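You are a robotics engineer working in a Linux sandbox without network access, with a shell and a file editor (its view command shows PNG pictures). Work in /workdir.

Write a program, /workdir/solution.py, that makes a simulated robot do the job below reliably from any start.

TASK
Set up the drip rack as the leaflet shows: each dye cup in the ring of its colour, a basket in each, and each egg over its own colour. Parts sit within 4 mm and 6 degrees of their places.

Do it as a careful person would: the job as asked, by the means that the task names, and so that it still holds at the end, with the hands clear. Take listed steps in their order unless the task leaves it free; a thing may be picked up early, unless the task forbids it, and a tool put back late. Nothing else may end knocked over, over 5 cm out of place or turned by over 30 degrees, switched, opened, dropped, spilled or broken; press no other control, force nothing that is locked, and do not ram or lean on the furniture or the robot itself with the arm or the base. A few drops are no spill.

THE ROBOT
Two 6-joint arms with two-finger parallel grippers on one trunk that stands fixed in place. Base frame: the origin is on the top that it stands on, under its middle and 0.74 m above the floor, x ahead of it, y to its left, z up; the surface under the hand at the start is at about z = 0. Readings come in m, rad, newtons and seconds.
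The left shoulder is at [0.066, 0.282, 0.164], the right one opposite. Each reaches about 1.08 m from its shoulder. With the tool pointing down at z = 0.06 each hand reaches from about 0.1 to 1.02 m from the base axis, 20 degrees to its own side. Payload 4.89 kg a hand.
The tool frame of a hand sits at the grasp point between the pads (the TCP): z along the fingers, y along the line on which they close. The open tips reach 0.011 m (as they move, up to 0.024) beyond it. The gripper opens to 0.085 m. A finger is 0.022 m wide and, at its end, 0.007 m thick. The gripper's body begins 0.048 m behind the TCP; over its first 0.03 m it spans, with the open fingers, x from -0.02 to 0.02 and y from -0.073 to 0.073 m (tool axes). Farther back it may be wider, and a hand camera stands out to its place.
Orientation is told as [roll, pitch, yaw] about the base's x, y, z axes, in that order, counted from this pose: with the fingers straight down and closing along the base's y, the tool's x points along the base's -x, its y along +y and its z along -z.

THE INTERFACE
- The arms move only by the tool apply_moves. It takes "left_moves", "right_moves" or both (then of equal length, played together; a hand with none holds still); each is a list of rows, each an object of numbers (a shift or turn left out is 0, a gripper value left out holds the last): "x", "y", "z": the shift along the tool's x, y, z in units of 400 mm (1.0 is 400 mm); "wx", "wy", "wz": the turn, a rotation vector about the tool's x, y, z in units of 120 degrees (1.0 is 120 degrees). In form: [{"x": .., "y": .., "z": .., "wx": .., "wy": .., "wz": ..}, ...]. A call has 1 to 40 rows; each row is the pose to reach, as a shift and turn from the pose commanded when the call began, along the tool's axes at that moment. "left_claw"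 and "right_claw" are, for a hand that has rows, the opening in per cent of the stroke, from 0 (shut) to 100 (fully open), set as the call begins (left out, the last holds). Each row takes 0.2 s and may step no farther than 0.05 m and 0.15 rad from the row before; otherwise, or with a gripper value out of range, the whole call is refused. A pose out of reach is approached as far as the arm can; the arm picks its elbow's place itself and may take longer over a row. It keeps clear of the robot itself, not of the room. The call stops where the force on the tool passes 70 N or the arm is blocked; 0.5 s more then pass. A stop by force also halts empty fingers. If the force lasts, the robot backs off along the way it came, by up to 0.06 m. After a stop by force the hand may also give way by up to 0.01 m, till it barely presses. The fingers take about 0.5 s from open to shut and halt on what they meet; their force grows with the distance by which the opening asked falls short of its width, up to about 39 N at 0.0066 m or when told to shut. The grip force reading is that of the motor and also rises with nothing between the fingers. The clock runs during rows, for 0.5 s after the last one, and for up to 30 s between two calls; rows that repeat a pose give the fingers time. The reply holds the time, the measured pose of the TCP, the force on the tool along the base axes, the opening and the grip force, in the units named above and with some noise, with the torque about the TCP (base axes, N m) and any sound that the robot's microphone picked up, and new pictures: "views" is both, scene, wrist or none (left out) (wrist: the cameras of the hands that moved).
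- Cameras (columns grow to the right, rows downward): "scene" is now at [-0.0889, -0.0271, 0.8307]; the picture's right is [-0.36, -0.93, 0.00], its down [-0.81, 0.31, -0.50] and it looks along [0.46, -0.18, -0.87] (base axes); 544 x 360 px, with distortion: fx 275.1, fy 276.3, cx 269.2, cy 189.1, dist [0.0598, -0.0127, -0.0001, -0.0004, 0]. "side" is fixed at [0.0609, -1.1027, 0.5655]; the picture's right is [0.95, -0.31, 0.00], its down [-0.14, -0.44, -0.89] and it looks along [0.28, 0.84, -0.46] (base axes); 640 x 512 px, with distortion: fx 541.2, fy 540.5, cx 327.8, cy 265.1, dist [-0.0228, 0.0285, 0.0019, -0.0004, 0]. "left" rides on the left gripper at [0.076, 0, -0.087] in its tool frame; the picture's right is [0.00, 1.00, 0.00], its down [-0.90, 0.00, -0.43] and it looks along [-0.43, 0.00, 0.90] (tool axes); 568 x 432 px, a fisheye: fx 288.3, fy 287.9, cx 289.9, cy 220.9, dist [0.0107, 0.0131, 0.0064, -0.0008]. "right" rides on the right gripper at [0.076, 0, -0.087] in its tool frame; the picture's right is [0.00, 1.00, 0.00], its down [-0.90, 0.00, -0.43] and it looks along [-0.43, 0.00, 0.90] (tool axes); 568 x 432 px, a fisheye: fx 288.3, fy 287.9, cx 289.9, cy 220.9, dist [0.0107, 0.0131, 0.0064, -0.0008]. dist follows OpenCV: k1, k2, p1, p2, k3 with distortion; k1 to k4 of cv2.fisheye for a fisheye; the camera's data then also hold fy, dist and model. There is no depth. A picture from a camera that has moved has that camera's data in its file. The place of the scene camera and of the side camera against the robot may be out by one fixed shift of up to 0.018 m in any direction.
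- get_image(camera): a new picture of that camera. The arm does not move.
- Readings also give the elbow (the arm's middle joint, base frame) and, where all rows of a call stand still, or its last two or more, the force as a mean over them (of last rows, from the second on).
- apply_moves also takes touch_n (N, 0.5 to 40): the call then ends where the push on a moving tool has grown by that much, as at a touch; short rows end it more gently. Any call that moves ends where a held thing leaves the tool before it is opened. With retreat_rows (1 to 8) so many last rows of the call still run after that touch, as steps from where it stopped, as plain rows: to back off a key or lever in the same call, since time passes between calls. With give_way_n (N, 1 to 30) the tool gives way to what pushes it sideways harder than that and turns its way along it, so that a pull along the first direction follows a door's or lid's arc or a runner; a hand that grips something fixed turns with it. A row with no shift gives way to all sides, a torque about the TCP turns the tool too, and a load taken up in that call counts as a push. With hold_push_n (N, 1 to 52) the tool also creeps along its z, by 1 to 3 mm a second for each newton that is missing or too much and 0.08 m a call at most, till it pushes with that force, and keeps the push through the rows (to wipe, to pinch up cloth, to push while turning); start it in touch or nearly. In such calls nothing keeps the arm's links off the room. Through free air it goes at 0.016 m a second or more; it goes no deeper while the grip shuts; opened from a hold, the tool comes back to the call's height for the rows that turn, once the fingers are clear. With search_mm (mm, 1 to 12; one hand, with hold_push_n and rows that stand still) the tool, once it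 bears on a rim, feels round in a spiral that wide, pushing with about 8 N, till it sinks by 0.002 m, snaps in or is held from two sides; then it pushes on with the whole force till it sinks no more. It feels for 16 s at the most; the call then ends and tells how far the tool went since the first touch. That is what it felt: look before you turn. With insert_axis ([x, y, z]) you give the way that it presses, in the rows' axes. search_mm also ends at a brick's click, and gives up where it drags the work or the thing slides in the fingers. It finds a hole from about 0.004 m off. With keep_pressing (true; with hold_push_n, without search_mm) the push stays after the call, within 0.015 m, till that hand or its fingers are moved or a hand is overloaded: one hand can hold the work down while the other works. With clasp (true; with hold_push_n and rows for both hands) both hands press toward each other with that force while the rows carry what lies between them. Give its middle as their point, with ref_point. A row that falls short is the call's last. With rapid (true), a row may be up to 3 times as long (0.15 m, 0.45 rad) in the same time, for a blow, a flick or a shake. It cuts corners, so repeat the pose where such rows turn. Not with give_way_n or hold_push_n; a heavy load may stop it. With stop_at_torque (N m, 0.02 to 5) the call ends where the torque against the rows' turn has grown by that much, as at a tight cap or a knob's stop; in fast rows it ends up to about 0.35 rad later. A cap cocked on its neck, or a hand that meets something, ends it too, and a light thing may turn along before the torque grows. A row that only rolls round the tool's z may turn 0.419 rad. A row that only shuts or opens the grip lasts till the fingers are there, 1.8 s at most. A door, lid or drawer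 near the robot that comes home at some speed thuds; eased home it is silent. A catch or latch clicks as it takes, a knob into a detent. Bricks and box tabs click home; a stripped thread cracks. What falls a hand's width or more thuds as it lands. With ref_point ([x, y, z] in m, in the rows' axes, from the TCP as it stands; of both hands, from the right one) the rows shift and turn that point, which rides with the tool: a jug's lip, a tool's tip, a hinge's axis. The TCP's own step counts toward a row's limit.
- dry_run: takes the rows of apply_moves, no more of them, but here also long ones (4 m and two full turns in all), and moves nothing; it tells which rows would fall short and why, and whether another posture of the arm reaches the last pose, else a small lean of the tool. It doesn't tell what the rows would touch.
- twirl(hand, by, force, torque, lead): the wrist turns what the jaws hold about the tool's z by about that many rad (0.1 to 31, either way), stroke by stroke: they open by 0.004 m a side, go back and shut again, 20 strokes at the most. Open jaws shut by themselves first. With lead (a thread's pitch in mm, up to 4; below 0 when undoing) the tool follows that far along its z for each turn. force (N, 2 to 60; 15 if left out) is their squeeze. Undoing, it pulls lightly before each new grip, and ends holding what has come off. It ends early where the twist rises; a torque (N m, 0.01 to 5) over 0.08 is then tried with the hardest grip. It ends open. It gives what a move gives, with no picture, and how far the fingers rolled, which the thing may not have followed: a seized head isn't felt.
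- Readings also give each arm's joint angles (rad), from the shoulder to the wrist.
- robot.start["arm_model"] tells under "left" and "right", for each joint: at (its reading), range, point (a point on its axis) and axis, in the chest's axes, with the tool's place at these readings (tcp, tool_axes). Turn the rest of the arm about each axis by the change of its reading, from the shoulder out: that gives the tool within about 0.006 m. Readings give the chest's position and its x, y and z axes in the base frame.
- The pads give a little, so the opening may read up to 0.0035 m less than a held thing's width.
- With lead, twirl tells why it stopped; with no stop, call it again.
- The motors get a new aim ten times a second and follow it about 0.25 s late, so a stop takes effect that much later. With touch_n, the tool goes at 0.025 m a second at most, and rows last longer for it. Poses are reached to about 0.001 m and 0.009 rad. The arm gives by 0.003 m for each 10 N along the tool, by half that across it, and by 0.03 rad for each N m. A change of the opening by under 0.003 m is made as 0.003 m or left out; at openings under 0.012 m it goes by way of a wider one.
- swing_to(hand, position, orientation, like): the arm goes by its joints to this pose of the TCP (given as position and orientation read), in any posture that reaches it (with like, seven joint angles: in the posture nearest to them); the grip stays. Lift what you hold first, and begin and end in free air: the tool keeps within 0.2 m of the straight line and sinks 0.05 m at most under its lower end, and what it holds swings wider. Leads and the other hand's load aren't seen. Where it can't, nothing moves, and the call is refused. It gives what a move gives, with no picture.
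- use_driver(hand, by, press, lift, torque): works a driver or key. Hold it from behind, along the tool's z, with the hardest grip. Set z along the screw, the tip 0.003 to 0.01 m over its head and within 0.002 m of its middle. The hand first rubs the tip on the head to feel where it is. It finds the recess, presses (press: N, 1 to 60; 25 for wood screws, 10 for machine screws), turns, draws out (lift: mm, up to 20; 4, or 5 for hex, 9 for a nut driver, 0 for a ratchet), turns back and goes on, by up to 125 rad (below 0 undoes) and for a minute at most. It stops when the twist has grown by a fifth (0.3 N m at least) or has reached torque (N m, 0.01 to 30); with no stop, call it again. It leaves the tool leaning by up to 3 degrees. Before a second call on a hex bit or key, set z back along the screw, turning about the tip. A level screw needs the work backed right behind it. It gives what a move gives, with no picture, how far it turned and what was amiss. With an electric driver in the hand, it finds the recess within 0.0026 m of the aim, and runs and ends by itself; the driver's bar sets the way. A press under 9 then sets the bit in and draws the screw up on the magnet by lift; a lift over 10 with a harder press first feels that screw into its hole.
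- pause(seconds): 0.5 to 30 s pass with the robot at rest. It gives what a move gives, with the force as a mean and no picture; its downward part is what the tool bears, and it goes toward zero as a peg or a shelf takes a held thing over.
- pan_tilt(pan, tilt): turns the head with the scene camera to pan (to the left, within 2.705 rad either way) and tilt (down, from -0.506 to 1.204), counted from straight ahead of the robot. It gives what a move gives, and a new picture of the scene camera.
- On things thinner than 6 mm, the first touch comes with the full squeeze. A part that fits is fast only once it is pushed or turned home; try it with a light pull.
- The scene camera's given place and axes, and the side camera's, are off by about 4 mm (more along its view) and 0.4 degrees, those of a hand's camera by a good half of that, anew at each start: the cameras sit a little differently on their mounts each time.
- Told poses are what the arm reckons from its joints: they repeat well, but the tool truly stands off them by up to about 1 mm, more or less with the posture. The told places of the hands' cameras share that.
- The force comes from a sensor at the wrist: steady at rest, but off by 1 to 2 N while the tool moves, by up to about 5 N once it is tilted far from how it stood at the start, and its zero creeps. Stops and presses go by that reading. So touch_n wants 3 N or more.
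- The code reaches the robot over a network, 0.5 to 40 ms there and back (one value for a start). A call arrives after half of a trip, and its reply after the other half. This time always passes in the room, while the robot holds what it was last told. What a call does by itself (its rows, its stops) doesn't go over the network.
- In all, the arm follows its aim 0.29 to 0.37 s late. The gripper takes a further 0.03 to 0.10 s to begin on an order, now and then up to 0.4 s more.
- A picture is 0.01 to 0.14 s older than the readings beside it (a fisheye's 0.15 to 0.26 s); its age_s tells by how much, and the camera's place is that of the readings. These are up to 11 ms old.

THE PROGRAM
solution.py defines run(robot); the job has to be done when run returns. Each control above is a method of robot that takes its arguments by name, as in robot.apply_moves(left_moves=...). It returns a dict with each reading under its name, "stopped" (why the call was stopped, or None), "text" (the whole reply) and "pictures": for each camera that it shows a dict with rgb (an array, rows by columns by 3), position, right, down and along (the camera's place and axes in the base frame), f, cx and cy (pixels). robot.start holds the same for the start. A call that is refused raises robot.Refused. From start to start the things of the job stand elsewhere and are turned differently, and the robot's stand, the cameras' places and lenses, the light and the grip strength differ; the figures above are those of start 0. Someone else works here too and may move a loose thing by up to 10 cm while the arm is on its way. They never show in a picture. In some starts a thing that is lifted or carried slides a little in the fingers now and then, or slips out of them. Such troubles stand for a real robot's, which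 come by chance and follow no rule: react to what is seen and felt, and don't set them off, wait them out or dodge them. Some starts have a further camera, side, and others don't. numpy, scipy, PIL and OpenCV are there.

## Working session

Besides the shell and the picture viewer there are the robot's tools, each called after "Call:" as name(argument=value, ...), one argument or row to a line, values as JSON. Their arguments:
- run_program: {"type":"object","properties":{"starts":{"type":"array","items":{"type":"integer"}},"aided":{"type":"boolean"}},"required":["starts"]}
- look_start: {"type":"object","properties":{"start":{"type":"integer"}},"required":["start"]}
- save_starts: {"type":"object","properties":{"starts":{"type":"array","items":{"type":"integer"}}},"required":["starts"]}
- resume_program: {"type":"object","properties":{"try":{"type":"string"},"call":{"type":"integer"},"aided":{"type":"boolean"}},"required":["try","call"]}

Start 0 reads:
time: 0.0
left_position: [0.667, 0.3143, 0.3015]
left_orientation: [0.0, 0.0, 0.002]
left_wrist_force: [0.0, 0.0, 0.0]
left_moment: [0.0, 0.0, 0.0]
left_finger_gap: 0.0853
left_grip_force: 0.2
left_joint angles: [-0.047, 0.264, 0.0, 1.386, 1.649, 1.571, -0.045]
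left_elbow: [0.1709, 0.418, 0.5739]
right_position: [0.5123, -0.2284, 0.3167]
right_orientation: [0.002, -0.002, 0.0]
right_wrist_force: [0.0, 0.0, 0.0]
right_moment: [0.0, 0.0, 0.0]
right_finger_gap: 0.0853
right_grip_force: 0.0
right_joint angles: [0.124, -0.044, 0.0, 1.691, 1.649, 1.571, 0.126]
right_elbow: [0.041, -0.4152, 0.589]
chest position: [-0.0001, 0.0001, 0.1639]
chest axes: [[1.0, -0.0002, 0.0], [0.0002, 1.0, 0.0], [0.0, 0.0, 1.0]]
head pan, tilt: [-0.365, 1.051]
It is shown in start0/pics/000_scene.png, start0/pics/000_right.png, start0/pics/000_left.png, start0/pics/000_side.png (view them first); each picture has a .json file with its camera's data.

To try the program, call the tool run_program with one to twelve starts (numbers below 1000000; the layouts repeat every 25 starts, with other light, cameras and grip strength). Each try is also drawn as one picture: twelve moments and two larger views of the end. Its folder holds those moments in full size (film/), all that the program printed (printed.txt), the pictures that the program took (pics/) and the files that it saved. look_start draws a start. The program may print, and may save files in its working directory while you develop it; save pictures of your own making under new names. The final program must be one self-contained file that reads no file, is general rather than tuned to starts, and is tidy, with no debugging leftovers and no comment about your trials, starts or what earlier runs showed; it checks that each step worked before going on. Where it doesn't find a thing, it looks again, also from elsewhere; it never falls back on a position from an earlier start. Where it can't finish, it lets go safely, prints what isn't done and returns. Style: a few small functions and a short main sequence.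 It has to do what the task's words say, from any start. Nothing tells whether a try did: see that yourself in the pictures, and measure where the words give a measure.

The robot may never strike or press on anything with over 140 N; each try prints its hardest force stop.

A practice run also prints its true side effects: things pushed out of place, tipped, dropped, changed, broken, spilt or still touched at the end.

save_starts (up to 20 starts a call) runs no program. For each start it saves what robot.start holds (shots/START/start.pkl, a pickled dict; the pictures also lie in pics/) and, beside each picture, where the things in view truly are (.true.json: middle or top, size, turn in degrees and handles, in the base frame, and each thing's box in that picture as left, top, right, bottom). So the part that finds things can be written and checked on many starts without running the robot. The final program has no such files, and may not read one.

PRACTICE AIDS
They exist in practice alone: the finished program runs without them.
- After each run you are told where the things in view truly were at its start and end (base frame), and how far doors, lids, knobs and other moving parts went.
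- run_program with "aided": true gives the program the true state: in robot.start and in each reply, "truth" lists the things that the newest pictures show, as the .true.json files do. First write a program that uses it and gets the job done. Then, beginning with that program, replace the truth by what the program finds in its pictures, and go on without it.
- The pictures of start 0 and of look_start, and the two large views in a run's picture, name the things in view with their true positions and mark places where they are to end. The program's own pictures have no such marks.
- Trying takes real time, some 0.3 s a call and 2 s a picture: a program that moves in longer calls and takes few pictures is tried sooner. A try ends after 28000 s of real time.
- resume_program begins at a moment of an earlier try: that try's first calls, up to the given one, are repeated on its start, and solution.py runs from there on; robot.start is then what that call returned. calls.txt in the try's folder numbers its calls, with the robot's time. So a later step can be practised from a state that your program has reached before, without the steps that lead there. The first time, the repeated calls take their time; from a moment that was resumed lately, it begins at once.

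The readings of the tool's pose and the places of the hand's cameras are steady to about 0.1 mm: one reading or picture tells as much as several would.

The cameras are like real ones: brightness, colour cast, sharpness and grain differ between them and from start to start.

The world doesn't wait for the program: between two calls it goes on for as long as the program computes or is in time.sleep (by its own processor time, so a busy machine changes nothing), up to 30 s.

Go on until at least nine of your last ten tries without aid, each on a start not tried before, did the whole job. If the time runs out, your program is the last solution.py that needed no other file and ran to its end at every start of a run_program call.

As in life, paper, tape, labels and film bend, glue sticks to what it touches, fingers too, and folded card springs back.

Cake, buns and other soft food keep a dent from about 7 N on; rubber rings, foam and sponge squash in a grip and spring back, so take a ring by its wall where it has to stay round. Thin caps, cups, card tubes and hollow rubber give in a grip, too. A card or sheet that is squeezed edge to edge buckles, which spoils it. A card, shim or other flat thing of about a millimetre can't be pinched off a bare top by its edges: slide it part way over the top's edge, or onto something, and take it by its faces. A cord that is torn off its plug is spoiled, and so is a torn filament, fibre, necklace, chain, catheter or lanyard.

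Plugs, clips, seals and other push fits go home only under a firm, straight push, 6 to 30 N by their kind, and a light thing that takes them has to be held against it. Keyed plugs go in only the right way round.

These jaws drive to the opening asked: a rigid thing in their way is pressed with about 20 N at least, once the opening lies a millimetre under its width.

```bash
cd /workdir; ls -laR . | head -50; for f in start0/pics/*.json; do echo $f; cat $f; echo; done; nproc; free -g; python3 -c "import cv2, scipy, numpy; print(cv2.__version__, scipy.__version__, numpy.__version__)"; python3 --version
```

```text
.:
total 16
drwxr-xr-x  4 agent agent 4096 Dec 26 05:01 .
drwxr-xr-x 22 root  root  4096 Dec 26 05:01 ..
drwxr-xr-x  2 agent agent 4096 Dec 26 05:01 pics
drwxr-xr-x  3 agent agent 4096 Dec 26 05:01 start0

./pics:
total 8
drwxr-xr-x 2 agent agent 4096 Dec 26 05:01 .
drwxr-xr-x 4 agent agent 4096 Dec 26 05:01 ..

./start0:
total 12
drwxr-xr-x 3 agent agent 4096 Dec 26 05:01 .
drwxr-xr-x 4 agent agent 4096 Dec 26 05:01 ..
drwxr-xr-x 2 agent agent 4096 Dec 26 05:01 pics

./start0/pics:
total 1492
drwxr-xr-x 2 agent agent   4096 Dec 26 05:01 .
drwxr-xr-x 3 agent agent   4096 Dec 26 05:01 ..
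-rw-r--r-- 1 agent agent    271 Jan  1  1970 000_left.json
-rw-r--r-- 1 agent agent 296277 Jan  1  1970 000_left.png
-rw-r--r-- 1 agent agent    274 Jan  1  1970 000_right.json
-rw-r--r-- 1 agent agent 408162 Jan  1  1970 000_right.png
-rw-r--r-- 1 agent agent    281 Jan  1  1970 000_scene.json
-rw-r--r-- 1 agent agent 304753 Jan  1  1970 000_scene.png
-rw-r--r-- 1 agent agent    278 Jan  1  1970 000_side.json
-rw-r--r-- 1 agent agent 485503 Jan  1  1970 000_side.png
start0/pics/000_left.json
{"position": [0.5911, 0.3141, 0.3883], "right": [-0.0009, 1.0, -0.0026], "down": [0.9027, 0.0019, 0.4304], "along": [0.4304, -0.0019, -0.9027], "f": 288.3, "cx": 289.9, "cy": 220.9, "fy": 287.9, "dist": [0.0107, 0.0131, 0.0064, -0.0008], "model": "fisheye", "age_s": 0.2}
start0/pics/000_right.json
{"position": [0.4367, -0.2289, 0.4044], "right": [0.0012, 1.0, -0.0011], "down": [0.9022, -0.0005, 0.4314], "along": [0.4314, -0.0015, -0.9022], "f": 288.3, "cx": 289.9, "cy": 220.9, "fy": 287.9, "dist": [0.0107, 0.0131, 0.0064, -0.0008], "model": "fisheye", "age_s": 0.216}
start0/pics/000_scene.json
{"position": [-0.0889, -0.0271, 0.8307], "right": [-0.3569, -0.9341, 0.0], "down": [-0.8104, 0.3096, -0.4974], "along": [0.4647, -0.1775, -0.8675], "f": 275.1, "cx": 269.2, "cy": 189.1, "fy": 276.3, "dist": [0.0598, -0.0127, -0.0001, -0.0004, 0], "model": "radial", "age_s": 0.051}
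start0/pics/000_side.json
{"position": [0.0609, -1.1027, 0.5655], "right": [0.9506, -0.3104, 0.0], "down": [-0.1425, -0.4363, -0.8885], "along": [0.2758, 0.8446, -0.4589], "f": 541.2, "cx": 327.8, "cy": 265.1, "fy": 540.5, "dist": [-0.0228, 0.0285, 0.0019, -0.0004, 0], "model": "radial", "age_s": 0.029}
2
               total        used        free      shared  buff/cache   available
Mem:               3           0           3           0           0           3
Swap:              0           0           0
4.12.0 1.16.1 2.3.5
Python 3.13.15
```

View /workdir/start0/pics/000_scene.png

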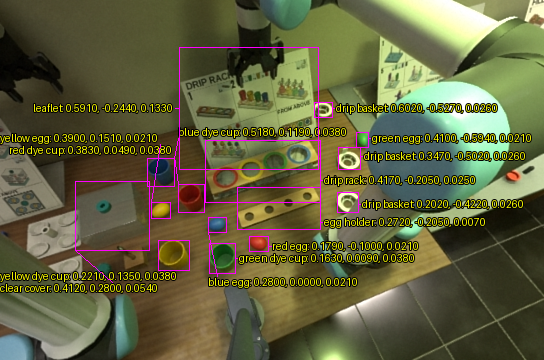

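View /workdir/start0/pics/000_right.png

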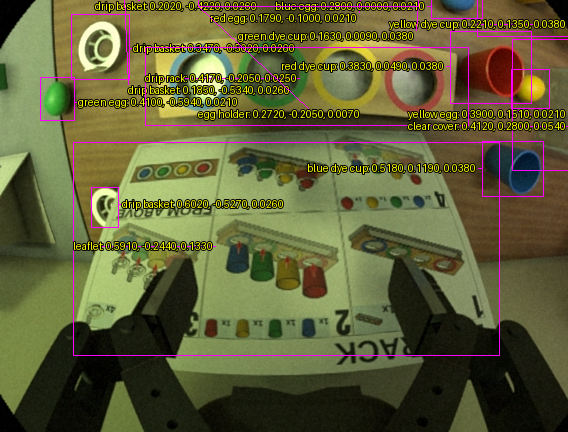

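View /workdir/start0/pics/000_left.png

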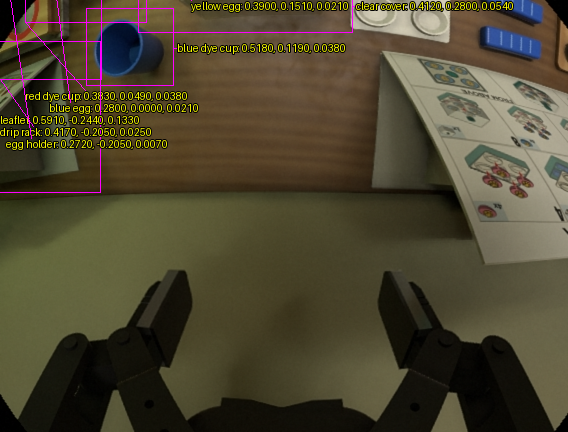

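View /workdir/start0/pics/000_side.png

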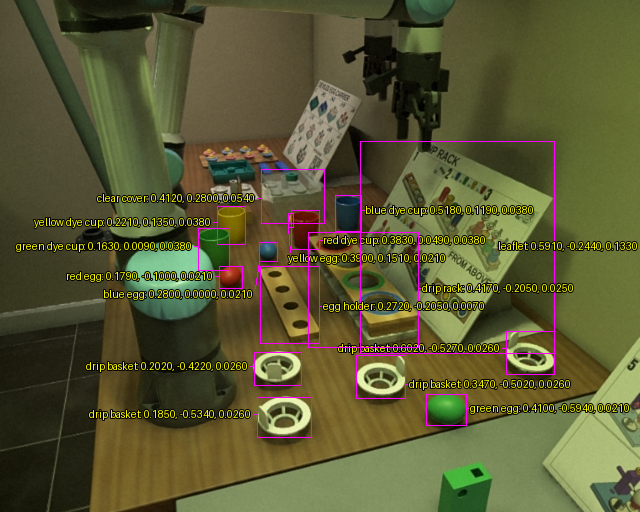

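Call:
save_starts(
  starts=[0,1,2,3,4,5,6,7,8,9,10,11,12,13,14,15,16,17,18,19],
)

```text
shots/0: start.pkl, pics/000_scene.true.json, pics/000_right.true.json, pics/000_left.true.json, pics/000_side.true.json
shots/1: start.pkl, pics/000_scene.true.json, pics/000_right.true.json, pics/000_left.true.json, pics/000_side.true.json
shots/2: start.pkl, pics/000_scene.true.json, pics/000_right.true.json, pics/000_left.true.json, pics/000_side.true.json
shots/3: start.pkl, pics/000_scene.true.json, pics/000_right.true.json, pics/000_left.true.json, pics/000_side.true.json
shots/4: start.pkl, pics/000_scene.true.json, pics/000_right.true.json, pics/000_left.true.json, pics/000_side.true.json
shots/5: start.pkl, pics/000_scene.true.json, pics/000_right.true.json, pics/000_left.true.json, pics/000_side.true.json
shots/6: start.pkl, pics/000_scene.true.json, pics/000_right.true.json, pics/000_left.true.json, pics/000_side.true.json
shots/7: start.pkl, pics/000_scene.true.json, pics/000_right.true.json, pics/000_left.true.json, pics/000_side.true.json
shots/8: start.pkl, pics/000_scene.true.json, pics/000_right.true.json, pics/000_left.true.json, pics/000_side.true.json
shots/9: start.pkl, pics/000_scene.true.json, pics/000_right.true.json, pics/000_left.true.json, pics/000_side.true.json
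shots/10: start.pkl, pics/000_scene.true.json, pics/000_right.true.json, pics/000_left.true.json, pics/000_side.true.json
shots/11: start.pkl, pics/000_scene.true.json, pics/000_right.true.json, pics/000_left.true.json, pics/000_side.true.json
shots/12: start.pkl, pics/000_scene.true.json, pics/000_right.true.json, pics/000_left.true.json, pics/000_side.true.json
shots/13: start.pkl, pics/000_scene.true.json, pics/000_right.true.json, pics/000_left.true.json, pics/000_side.true.json
shots/14: start.pkl, pics/000_scene.true.json, pics/000_right.true.json, pics/000_left.true.json, pics/000_side.true.json
shots/15: start.pkl, pics/000_scene.true.json, pics/000_right.true.json, pics/000_left.true.json, pics/000_side.true.json
shots/16: start.pkl, pics/000_scene.true.json, pics/000_right.true.json, pics/000_left.true.json, pics/000_side.true.json
shots/17: start.pkl, pics/000_scene.true.json, pics/000_right.true.json, pics/000_left.true.json, pics/000_side.true.json
shots/18: start.pkl, pics/000_scene.true.json, pics/000_right.true.json, pics/000_left.true.json, pics/000_side.true.json
shots/19: start.pkl, pics/000_scene.true.json, pics/000_right.true.json, pics/000_left.true.json, pics/000_side.true.json
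```

```bash
cd /workdir; ls shots/0 shots/0/pics; cat shots/0/pics/000_scene.true.json; echo; cat shots/0/pics/000_side.true.json; python3 -c "
import pickle
s=pickle.load(open('shots/0/start.pkl','rb'))
for k,v in s.items():
    if k=='pictures':
        for c,p in v.items(): print(c,{a:(b if a!='rgb' else b.shape) for a,b in p.items()})
    else: print(k,':',v)
"
```

```text
shots/0:
pics
start.pkl

shots/0/pics:
000_left.json
000_left.png
000_left.true.json
000_right.json
000_right.png
000_right.true.json
000_scene.json
000_scene.png
000_scene.true.json
000_side.json
000_side.png
000_side.true.json
{"time_s": 0.0, "things": [{"name": "red dye cup", "centre": [0.383, 0.049, 0.038], "size": [0.068, 0.068, 0.075], "yaw": -63.0, "tilt": 0, "foot_top_z": [0.0, 0.075], "box": [178, 184, 204, 212]}, {"name": "drip basket", "centre": [0.202, -0.422, 0.026], "size": [0.075, 0.073, 0.051], "yaw": 161.0, "tilt": 0, "foot_top_z": [0.0, 0.051], "box": [337, 192, 358, 212]}, {"name": "red egg", "centre": [0.179, -0.1, 0.021], "size": [0.043, 0.043, 0.055], "yaw": 49.0, "tilt": 90, "foot_top_z": [0.0, 0.043], "box": [249, 236, 268, 251]}, {"name": "yellow dye cup", "centre": [0.221, 0.135, 0.038], "size": [0.068, 0.068, 0.075], "yaw": -82.0, "tilt": 0, "foot_top_z": [0.0, 0.075], "box": [158, 240, 189, 270]}, {"name": "drip basket", "centre": [0.185, -0.534, 0.026], "size": [0.075, 0.073, 0.051], "yaw": 110.0, "tilt": 0, "foot_top_z": [0.0, 0.051]}, {"name": "yellow egg", "centre": [0.39, 0.151, 0.021], "size": [0.043, 0.043, 0.055], "yaw": 105.0, "tilt": 90, "foot_top_z": [0.0, 0.043], "box": [151, 202, 170, 218]}, {"name": "green dye cup", "centre": [0.163, 0.009, 0.038], "size": [0.068, 0.068, 0.075], "yaw": -145.0, "tilt": 0, "foot_top_z": [0.0, 0.075], "box": [209, 243, 235,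 273]}, {"name": "drip basket", "centre": [0.347, -0.502, 0.026], "size": [0.075, 0.073, 0.051], "yaw": -87.0, "tilt": 0, "foot_top_z": [0.0, 0.051], "box": [338, 147, 360, 169]}, {"name": "green egg", "centre": [0.41, -0.594, 0.021], "size": [0.043, 0.043, 0.055], "yaw": 156.0, "tilt": 90, "foot_top_z": [0.0, 0.043], "box": [356, 132, 368, 147]}, {"name": "blue dye cup", "centre": [0.518, 0.119, 0.038], "size": [0.068, 0.068, 0.075], "yaw": -169.0, "tilt": 0, "foot_top_z": [0.0, 0.075], "box": [147, 158, 174, 186]}, {"name": "drip basket", "centre": [0.602, -0.527, 0.026], "size": [0.075, 0.073, 0.051], "yaw": 21.0, "tilt": 0, "foot_top_z": [0.0, 0.051], "box": [314, 102, 332, 117]}, {"name": "blue egg", "centre": [0.28, 0.0, 0.021], "size": [0.043, 0.043, 0.055], "yaw": 79.0, "tilt": 90, "foot_top_z": [0.0, 0.043], "box": [208, 217, 226, 232]}, {"name": "leaflet", "centre": [0.591, -0.244, 0.133], "size": [0.42, 0.193, 0.265], "yaw": -88.0, "tilt": 0, "foot_top_z": [0.0, 0.265], "box": [179, 47, 318, 169]}, {"name": "drip rack", "centre": [0.417, -0.205, 0.025], "size": [0.38, 0.096, 0.05], "yaw": -90.0, "tilt": 0, "foot_top_z": [0.0, 0.05], "box": [205, 140, 320, 202]}, {"name": "clear cover", "centre": [0.412, 0.28, 0.054], "size": [0.158, 0.142, 0.107], "yaw": -90.0, "tilt": 0, "foot_top_z": [0.0, 0.107], "box": [75, 181, 149, 250]}, {"name": "egg holder", "centre": [0.272, -0.205, 0.007], "size": [0.27, 0.056, 0.014], "yaw": -90.0, "tilt": 0, "foot_top_z": [0.0, 0.014], "box": [237, 187, 320, 229]}]}
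{"time_s": 0.0, "things": [{"name": "red dye cup", "centre": [0.383, 0.049, 0.038], "size": [0.068, 0.068, 0.075], "yaw": -63.0, "tilt": 0, "foot_top_z": [0.0, 0.075], "box": [291, 210, 319, 249]}, {"name": "drip basket", "centre": [0.202, -0.422, 0.026], "size": [0.075, 0.073, 0.051], "yaw": 161.0, "tilt": 0, "foot_top_z": [0.0, 0.051], "box": [254, 352, 301, 385]}, {"name": "red egg", "centre": [0.179, -0.1, 0.021], "size": [0.043, 0.043, 0.055], "yaw": 49.0, "tilt": 90, "foot_top_z": [0.0, 0.043], "box": [219, 266, 242, 288]}, {"name": "yellow dye cup", "centre": [0.221, 0.135, 0.038], "size": [0.068, 0.068, 0.075], "yaw": -82.0, "tilt": 0, "foot_top_z": [0.0, 0.075], "box": [217, 206, 245, 244]}, {"name": "drip basket", "centre": [0.185, -0.534, 0.026], "size": [0.075, 0.073, 0.051], "yaw": 110.0, "tilt": 0, "foot_top_z": [0.0, 0.051], "box": [257, 397, 311, 437]}, {"name": "yellow egg", "centre": [0.39, 0.151, 0.021], "size": [0.043, 0.043, 0.055], "yaw": 105.0, "tilt": 90, "foot_top_z": [0.0, 0.043], "box": [288, 213, 293, 227]}, {"name": "green dye cup", "centre": [0.163, 0.009, 0.038], "size": [0.068, 0.068, 0.075], "yaw": -145.0, "tilt": 0, "foot_top_z": [0.0, 0.075], "box": [198, 228, 229, 270]}, {"name": "drip basket", "centre": [0.347, -0.502, 0.026], "size": [0.075, 0.073, 0.051], "yaw": -87.0, "tilt": 0, "foot_top_z": [0.0, 0.051], "box": [356, 355, 405, 398]}, {"name": "green egg", "centre": [0.41, -0.594, 0.021], "size": [0.043, 0.043, 0.055], "yaw": 156.0, "tilt": 90, "foot_top_z": [0.0, 0.043], "box": [426, 394, 466, 425]}, {"name": "blue dye cup", "centre": [0.518, 0.119, 0.038], "size": [0.068, 0.068, 0.075], "yaw": -169.0, "tilt": 0, "foot_top_z": [0.0, 0.075], "box": [335, 195, 361, 231]}, {"name": "drip basket", "centre": [0.602, -0.527, 0.026], "size":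 [0.075, 0.073, 0.051], "yaw": 21.0, "tilt": 0, "foot_top_z": [0.0, 0.051], "box": [506, 331, 554, 374]}, {"name": "blue egg", "centre": [0.28, 0.0, 0.021], "size": [0.043, 0.043, 0.055], "yaw": 79.0, "tilt": 90, "foot_top_z": [0.0, 0.043], "box": [259, 242, 277, 261]}, {"name": "leaflet", "centre": [0.591, -0.244, 0.133], "size": [0.42, 0.193, 0.265], "yaw": -88.0, "tilt": 0, "foot_top_z": [0.0, 0.265], "box": [360, 141, 554, 353]}, {"name": "drip rack", "centre": [0.417, -0.205, 0.025], "size": [0.38, 0.096, 0.05], "yaw": -90.0, "tilt": 0, "foot_top_z": [0.0, 0.05], "box": [308, 232, 418, 347]}, {"name": "clear cover", "centre": [0.412, 0.28, 0.054], "size": [0.158, 0.142, 0.107], "yaw": -90.0, "tilt": 0, "foot_top_z": [0.0, 0.107], "box": [261, 169, 324, 223]}, {"name": "egg holder", "centre": [0.272, -0.205, 0.007], "size": [0.27, 0.056, 0.014], "yaw": -90.0, "tilt": 0, "foot_top_z": [0.0, 0.014], "box": [260, 266, 319, 343]}]}stopped : None
text : time: 0.0
left_position: [0.667, 0.3143, 0.3015]
left_orientation: [0.0, 0.0, 0.002]
left_wrist_force: [0.0, 0.0, 0.0]
left_moment: [0.0, 0.0, 0.0]
left_finger_gap: 0.0853
left_grip_force: 0.2
left_joint angles: [-0.047, 0.264, 0.0, 1.386, 1.649, 1.571, -0.045]
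left_elbow: [0.1709, 0.418, 0.5739]
right_position: [0.5123, -0.2284, 0.3167]
right_orientation: [0.002, -0.002, 0.0]
right_wrist_force: [0.0, 0.0, 0.0]
right_moment: [0.0, 0.0, 0.0]
right_finger_gap: 0.0853
right_grip_force: 0.0
right_joint angles: [0.124, -0.044, 0.0, 1.691, 1.649, 1.571, 0.126]
right_elbow: [0.041, -0.4152, 0.589]
chest position: [-0.0001, 0.0001, 0.1639]
chest axes: [[1.0, -0.0002, 0.0], [0.0002, 1.0, 0.0], [0.0, 0.0, 1.0]]
head pan, tilt: [-0.365, 1.051]
time : 0.0
left_position : [0.667, 0.3143, 0.3015]
left_orientation : [0.0, 0.0, 0.002]
left_wrist_force : [0.0, 0.0, 0.0]
left_moment : [0.0, 0.0, 0.0]
left_finger_gap : 0.0853
left_grip_force : 0.2
left_joint angles : [-0.047, 0.264, 0.0, 1.386, 1.649, 1.571, -0.045]
left_elbow : [0.1709, 0.418, 0.5739]
right_position : [0.5123, -0.2284, 0.3167]
right_orientation : [0.002, -0.002, 0.0]
right_wrist_force : [0.0, 0.0, 0.0]
right_moment : [0.0, 0.0, 0.0]
right_finger_gap : 0.0853
right_grip_force : 0.0
right_joint angles : [0.124, -0.044, 0.0, 1.691, 1.649, 1.571, 0.126]
right_elbow : [0.041, -0.4152, 0.589]
chest position : [-0.0001, 0.0001, 0.1639]
chest axes : [[1.0, -0.0002, 0.0], [0.0002, 1.0, 0.0], [0.0, 0.0, 1.0]]
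head pan, tilt : [-0.365, 1.051]
scene {'position': array([-0.0889, -0.0271,  0.8307]), 'right': array([-0.3569, -0.9341,  0.    ]), 'down': array([-0.8104,  0.3096, -0.4974]), 'along': array([ 0.4647, -0.1775, -0.8675]), 'f': 275.1, 'cx': 269.2, 'cy': 189.1, 'fy': 276.3, 'dist': array([ 0.0598, -0.0127, -0.0001, -0.0004,  0.    ]), 'model': 'radial', 'age_s': 0.051, 'rgb': (360, 544, 3)}
right {'position': array([ 0.4367, -0.2289,  0.4044]), 'right': array([ 0.0012,  1.    , -0.0011]), 'down': array([ 9.022e-01, -5.000e-04,  4.314e-01]), 'along': array([ 0.4314, -0.0015, -0.9022]), 'f': 288.3, 'cx': 289.9, 'cy': 220.9, 'fy': 287.9, 'dist': array([ 0.0107,  0.0131,  0.0064, -0.0008]), 'model': 'fisheye', 'age_s': 0.216, 'rgb': (432, 568, 3)}
left {'position': array([0.5911, 0.3141, 0.3883]), 'right': array([-9.0e-04,  1.0e+00, -2.6e-03]), 'down': array([0.9027, 0.0019, 0.4304]), 'along': array([ 0.4304, -0.0019, -0.9027]), 'f': 288.3, 'cx': 289.9, 'cy': 220.9, 'fy': 287.9, 'dist': array([ 0.0107,  0.0131,  0.0064, -0.0008]), 'model': 'fisheye', 'age_s': 0.2, 'rgb': (432, 568, 3)}
side {'position': array([ 0.0609, -1.1027,  0.5655]), 'right': array([ 0.9506, -0.3104,  0.    ]), 'down': array([-0.1425, -0.4363, -0.8885]), 'along': array([ 0.2758,  0.8446, -0.4589]), 'f': 541.2, 'cx': 327.8, 'cy': 265.1, 'fy': 540.5, 'dist': array([-0.0228,  0.0285,  0.0019, -0.0004,  0.    ]), 'model': 'radial', 'age_s': 0.029, 'rgb': (512, 640, 3)}
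arm_model : {'left': {'at': [-0.04747, 0.26302, 0.0, 1.38666, 1.64934, 1.57027, -0.04573], 'range': [[-2.96706, 2.96706], [-1.65806, 1.95477], [0.0, 0.0], [0.03491, 2.86234], [-1.15192, 4.76475], [-2.96706, 2.96706], [-3.05433, 3.05433]], 'point': [[0.06, 0.42, 0.0], [0.0665, 0.2822, 0.0], [0.0665, 0.2822, 0.0], [0.1707, 0.4182, 0.4104], [0.5611, 0.4368, 0.3795], [0.5671, 0.3099, 0.3795], [0.6669, 0.3146, 0.2795]], 'axis': [[0.0, 0.0, -1.0], [-0.0474, 0.9989, 0.0], [0.0, 0.0, 0.0], [-0.0474, 0.9989, 0.0], [0.0474, -0.9989, 0.0], [0.9989, 0.0474, -0.0004], [0.0004, 0.0006, 1.0]], 'slides': [False, False, False, False, False, False, False], 'tcp': [0.6669, 0.3145, 0.1374], 'tool_axes': [[-1.0, -0.0016, 0.0004], [-0.0016, 1.0, -0.0006], [-0.0004, -0.0006, -1.0]]}, 'right': {'at': [0.12462, -0.04311, 0.0, 1.69053, 1.64864, 1.56992, 0.12514], 'range': [[-2.96706, 2.96706], [-1.65806, 1.95477], [0.0, 0.0], [0.03491, 2.86234], [-1.15192, 4.76475], [-2.96706, 2.96706], [-3.05433, 3.05433]], 'point': [[0.06, -0.42, 0.0], [0.0428, -0.2831, 0.0], [0.0428, -0.2831, 0.0], [0.041, -0.4153, 0.4246], [0.4288, -0.3668, 0.3946], [0.413, -0.2407, 0.3946], [0.5123, -0.2282, 0.2947]], 'axis': [[0.0, 0.0, 1.0], [-0.1243, 0.9922, 0.0], [0.0, 0.0, 0.0], [-0.1243, 0.9922, 0.0], [0.1243, -0.9922, 0.0], [-0.9922, -0.1243, -0.0011], [0.001, 0.001, -1.0]], 'slides': [False, False, False, False, False, False, False], 'tcp': [0.5125, -0.2281, 0.1527], 'tool_axes': [[-1.0, 0.0005, -0.001], [0.0005, 1.0, 0.001], [0.001, 0.001, -1.0]]}}
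```

```bash
cd /workdir; mkdir -p tmp; python3 -c "
import pickle,cv2,numpy as np
s=pickle.load(open('shots/0/start.pkl','rb'))
im=s['pictures']['right']['rgb'][::-1,::-1,::-1]
cv2.imwrite('tmp/a.png',cv2.resize(im,None,fx=2.5,fy=2.5,interpolation=cv2.INTER_CUBIC))
im=s['pictures']['side']['rgb'][:,:,::-1]
cv2.imwrite('tmp/b.png',cv2.resize(im[130:450,180:580],None,fx=3.5,fy=3.5,interpolation=cv2.INTER_CUBIC))
im=s['pictures']['scene']['rgb'][:,:,::-1]
cv2.imwrite('tmp/c.png',cv2.resize(im,None,fx=2.5,fy=2.5,interpolation=cv2.INTER_CUBIC))
"
```

```text
(no output)
```

View /workdir/tmp/a.png

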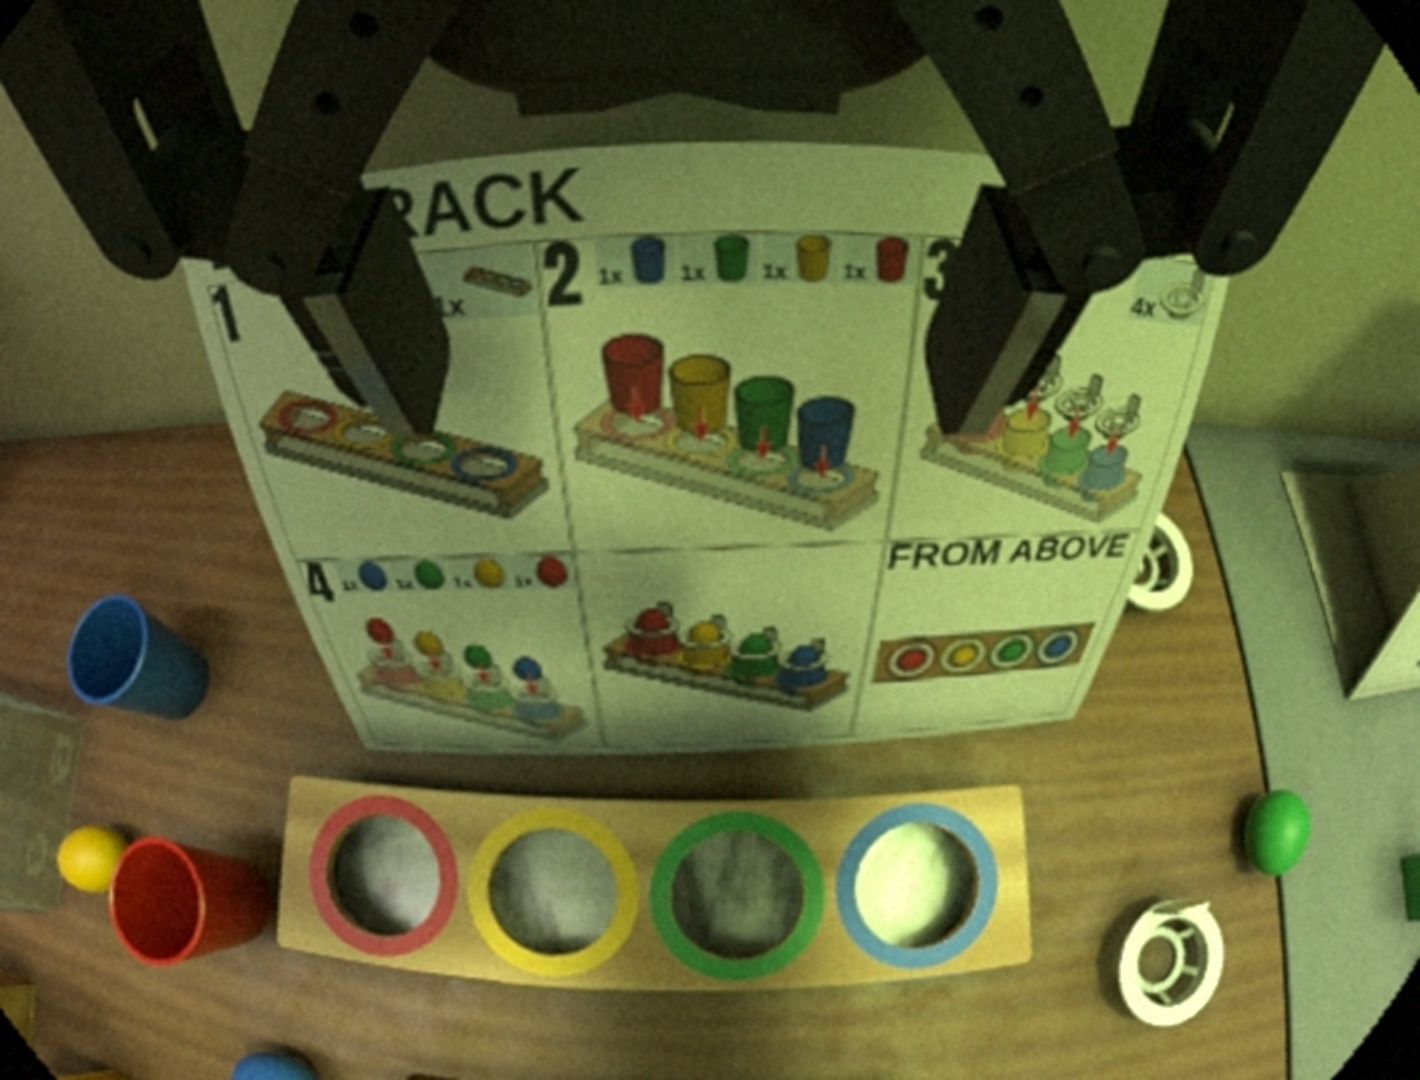

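View /workdir/tmp/b.png

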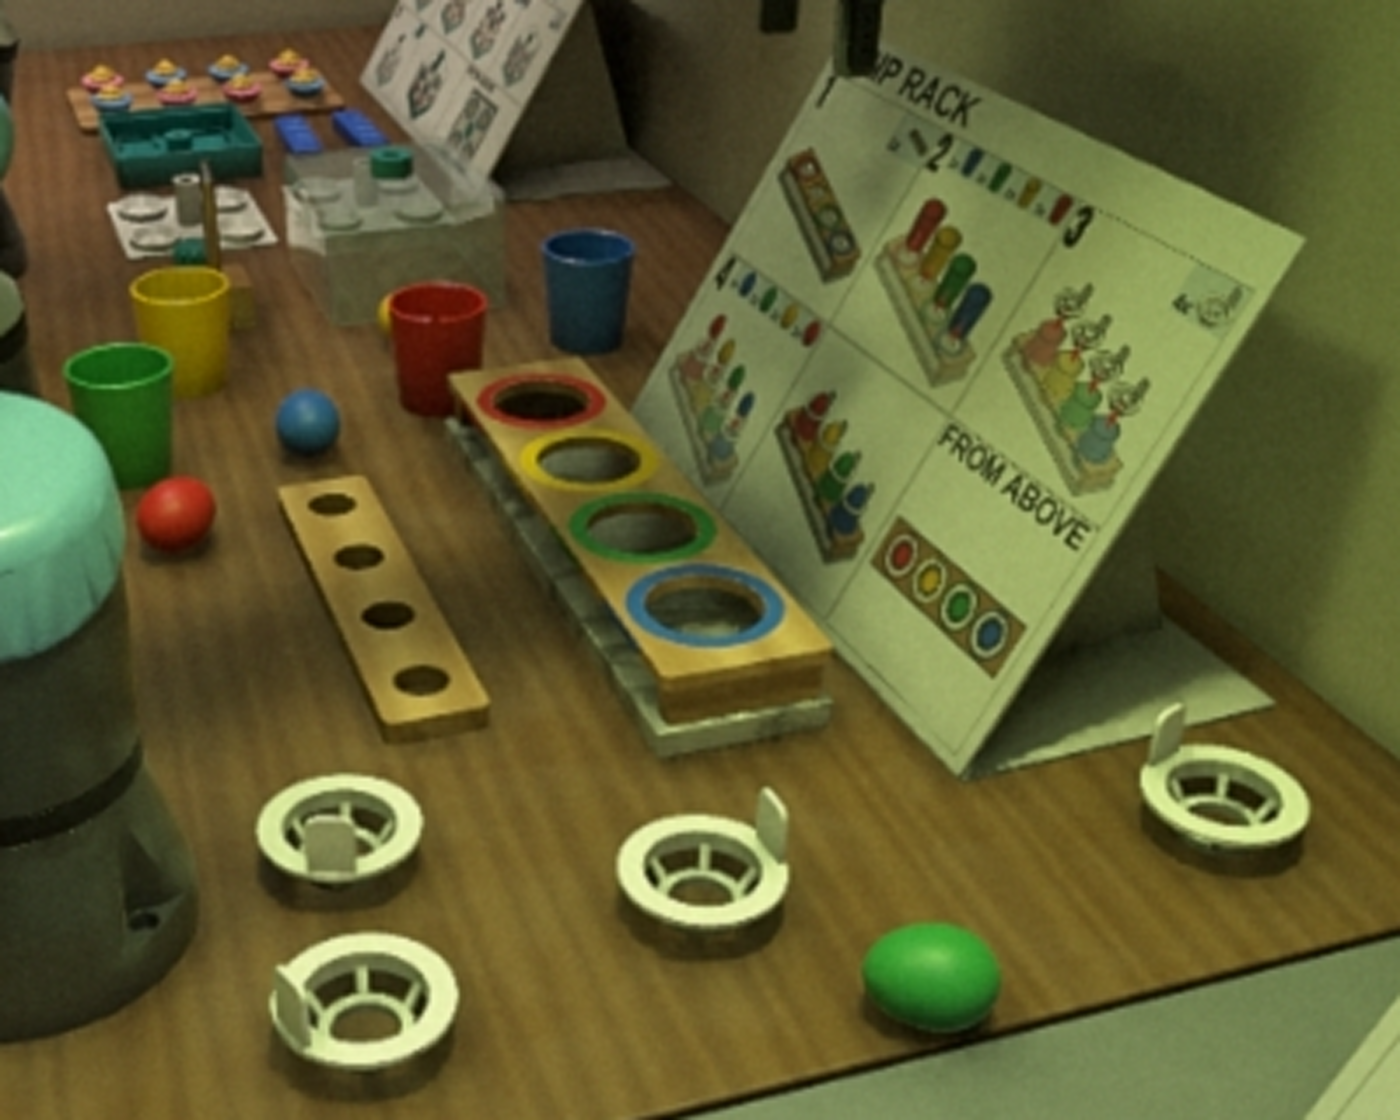

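View /workdir/tmp/c.png

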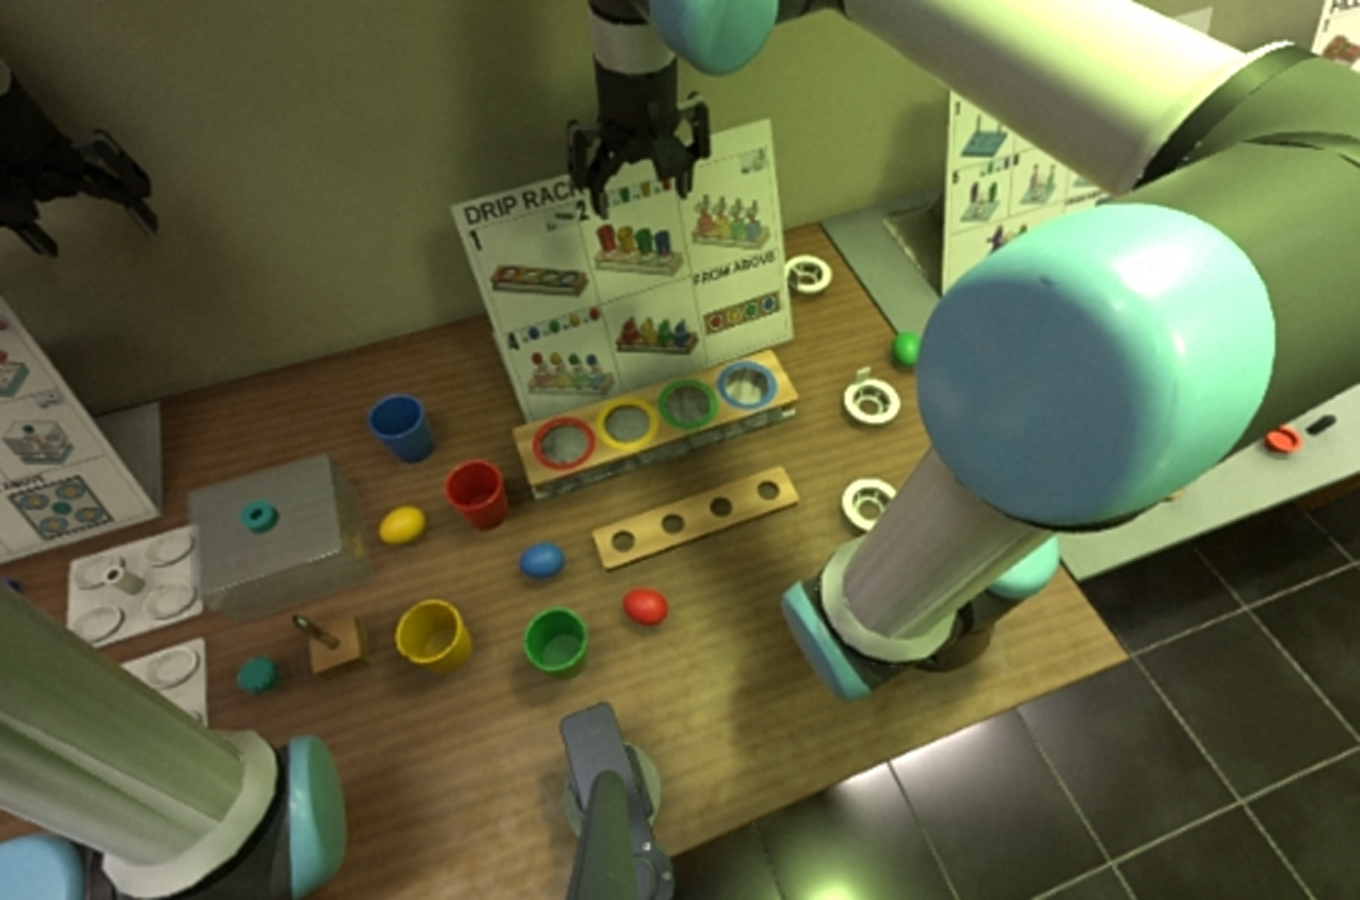

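```bash
cd /workdir; python3 -c "
import pickle,cv2,numpy as np
for g in range(3):
    ims=[]
    for i in range(g*6+1,g*6+7):
        s=pickle.load(open(f'shots/{i}/start.pkl','rb'))
        im=np.ascontiguousarray(s['pictures']['scene']['rgb'][:,:,::-1])
        im=cv2.resize(im,(816,540),interpolation=cv2.INTER_CUBIC)
        cv2.putText(im,str(i),(10,30),0,1,(255,255,255),2)
        ims.append(im)
    cv2.imwrite(f'tmp/g{g}.png',np.vstack([np.hstack(ims[k*2:k*2+2]) for k in range(3)]))
for i in range(20):
    s=pickle.load(open(f'shots/{i}/start.pkl','rb'))
    print(i,list(s['pictures']),s['pictures']['scene']['rgb'].shape,s['pictures']['right']['rgb'].shape,s['pictures']['scene']['position'],s['head pan, tilt'] if 'head pan, tilt' in s else None,s['left_position'],s['right_position'], s['chest position'])
"
```

```text
0 ['scene', 'right', 'left', 'side'] (360, 544, 3) (432, 568, 3) [-0.0889 -0.0271  0.8307] [-0.365, 1.051] [0.667, 0.3143, 0.3015] [0.5123, -0.2284, 0.3167] [-0.0001, 0.0001, 0.1639]
1 ['scene', 'right', 'left', 'side'] (360, 544, 3) (432, 568, 3) [-0.0932 -0.021   0.8255] [-0.304, 1.121] [0.597, 0.2562, 0.3529] [0.5413, -0.1467, 0.3252] [0.0001, 0.0002, 0.1639]
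2 ['scene', 'right', 'left', 'side'] (360, 544, 3) (432, 568, 3) [-0.0827 -0.0238  0.8355] [-0.298, 0.99] [0.4929, 0.4627, 0.25] [0.5582, -0.0533, 0.3486] [0.0, 0.0, 0.1641]
3 ['scene', 'right', 'left', 'side'] (360, 544, 3) (432, 568, 3) [-0.094  -0.0489  0.8368] [-0.637, 0.972] [0.5571, 0.0663, 0.3053] [0.4266, -0.8485, 0.3441] [-0.0001, -0.0, 0.164]
4 ['scene', 'right', 'left', 'side'] (360, 544, 3) (432, 568, 3) [-0.1041 -0.0371  0.8233] [-0.585, 1.154] [0.5482, 0.1186, 0.3341] [0.4756, -0.7977, 0.3176] [-0.0001, 0.0, 0.164]
5 ['scene', 'right', 'left', 'side'] (360, 544, 3) (432, 568, 3) [-0.085 -0.026  0.834] [-0.333, 1.007] [0.5213, 0.3434, 0.3124] [0.5366, -0.1642, 0.2529] [0.0001, 0.0001, 0.1641]
6 ['scene', 'right', 'left', 'side'] (360, 544, 3) (432, 568, 3) [-0.0914 -0.0203  0.8268] [-0.288, 1.103] [0.5419, 0.1457, 0.3419] [0.4096, -0.8153, 0.2718] [-0.0001, 0.0001, 0.1641]
7 ['scene', 'right', 'left', 'side'] (360, 544, 3) (432, 568, 3) [-0.097  -0.0488  0.8343] [-0.66, 1.004] [0.554, 0.0862, 0.3559] [0.4495, -0.8305, 0.2952] [0.0001, -0.0, 0.1641]
8 ['scene', 'right', 'left', 'side'] (360, 544, 3) (432, 568, 3) [-0.107 -0.052  0.829] [-0.775, 1.072] [0.3837, -0.0609, 0.2967] [0.3582, -0.919, 0.2995] [-0.0, 0.0, 0.164]
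9 ['scene', 'right', 'left', 'side'] (360, 544, 3) (432, 568, 3) [-0.0856 -0.0096  0.8297] [-0.127, 1.063] [0.6373, 0.4832, 0.3444] [0.601, -0.086, 0.2748] [0.0001, 0.0001, 0.1641]
10 ['scene', 'right', 'left', 'side'] (360, 544, 3) (432, 568, 3) [-0.1082 -0.0625  0.8357] [-0.878, 0.986] [0.3881, -0.016, 0.3497] [0.383, -0.4101, 0.299] [0.0, 0.0, 0.1639]
11 ['scene', 'right', 'left', 'side'] (360, 544, 3) (432, 568, 3) [-0.0924 -0.0177  0.8253] [-0.257, 1.122] [0.4887, 0.4997, 0.2622] [0.5589, -0.0508, 0.3188] [0.0001, 0.0, 0.1639]
12 ['scene', 'right', 'left', 'side'] (360, 544, 3) (432, 568, 3) [-0.0926 -0.0194  0.8256] [-0.281, 1.119] [0.4789, 0.4354, 0.289] [0.3884, 0.0224, 0.3307] [-0.0, -0.0, 0.1641]
13 ['scene', 'right', 'left', 'side'] (360, 544, 3) (432, 568, 3) [-0.0991 -0.0469  0.8314] [-0.656, 1.04] [0.4652, -0.0918, 0.3317] [0.2352, -0.6351, 0.2992] [0.0002, -0.0001, 0.1639]
14 ['scene', 'right', 'left', 'side'] (360, 544, 3) (432, 568, 3) [-0.0908 -0.0208  0.8273] [-0.291, 1.096] [0.4865, 0.2788, 0.2637] [0.5411, -0.1485, 0.3386] [-0.0, 0.0003, 0.1639]
15 ['scene', 'right', 'left', 'side'] (360, 544, 3) (432, 568, 3) [-0.0933 -0.0184  0.8248] [-0.269, 1.131] [0.4471, 0.4662, 0.2556] [0.4731, -0.0404, 0.3586] [0.0001, 0.0002, 0.1639]
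16 ['scene', 'right', 'left', 'side'] (360, 544, 3) (432, 568, 3) [-0.0855  0.001   0.8293] [0.014, 1.068] [0.5885, 0.4661, 0.3041] [0.4743, -0.0064, 0.2634] [0.0002, 0.0001, 0.1638]
17 ['scene', 'right', 'left', 'side'] (360, 544, 3) (432, 568, 3) [-0.0903 -0.0148  0.8266] [-0.209, 1.107] [0.5619, 0.4366, 0.2517] [0.4733, -0.0374, 0.2982] [0.0, 0.0, 0.1639]
18 ['scene', 'right', 'left', 'side'] (360, 544, 3) (432, 568, 3) [-0.1016 -0.0459  0.8291] [-0.667, 1.072] [0.5611, -0.0098, 0.3072] [0.2075, -0.9161, 0.342] [-0.0001, 0.0, 0.164]
19 ['scene', 'right', 'left', 'side'] (360, 544, 3) (432, 568, 3) [-0.0905 -0.0134  0.8262] [-0.19, 1.112] [0.4711, 0.5496, 0.3323] [0.4738, -0.0231, 0.3475] [-0.0001, -0.0001, 0.164]
```

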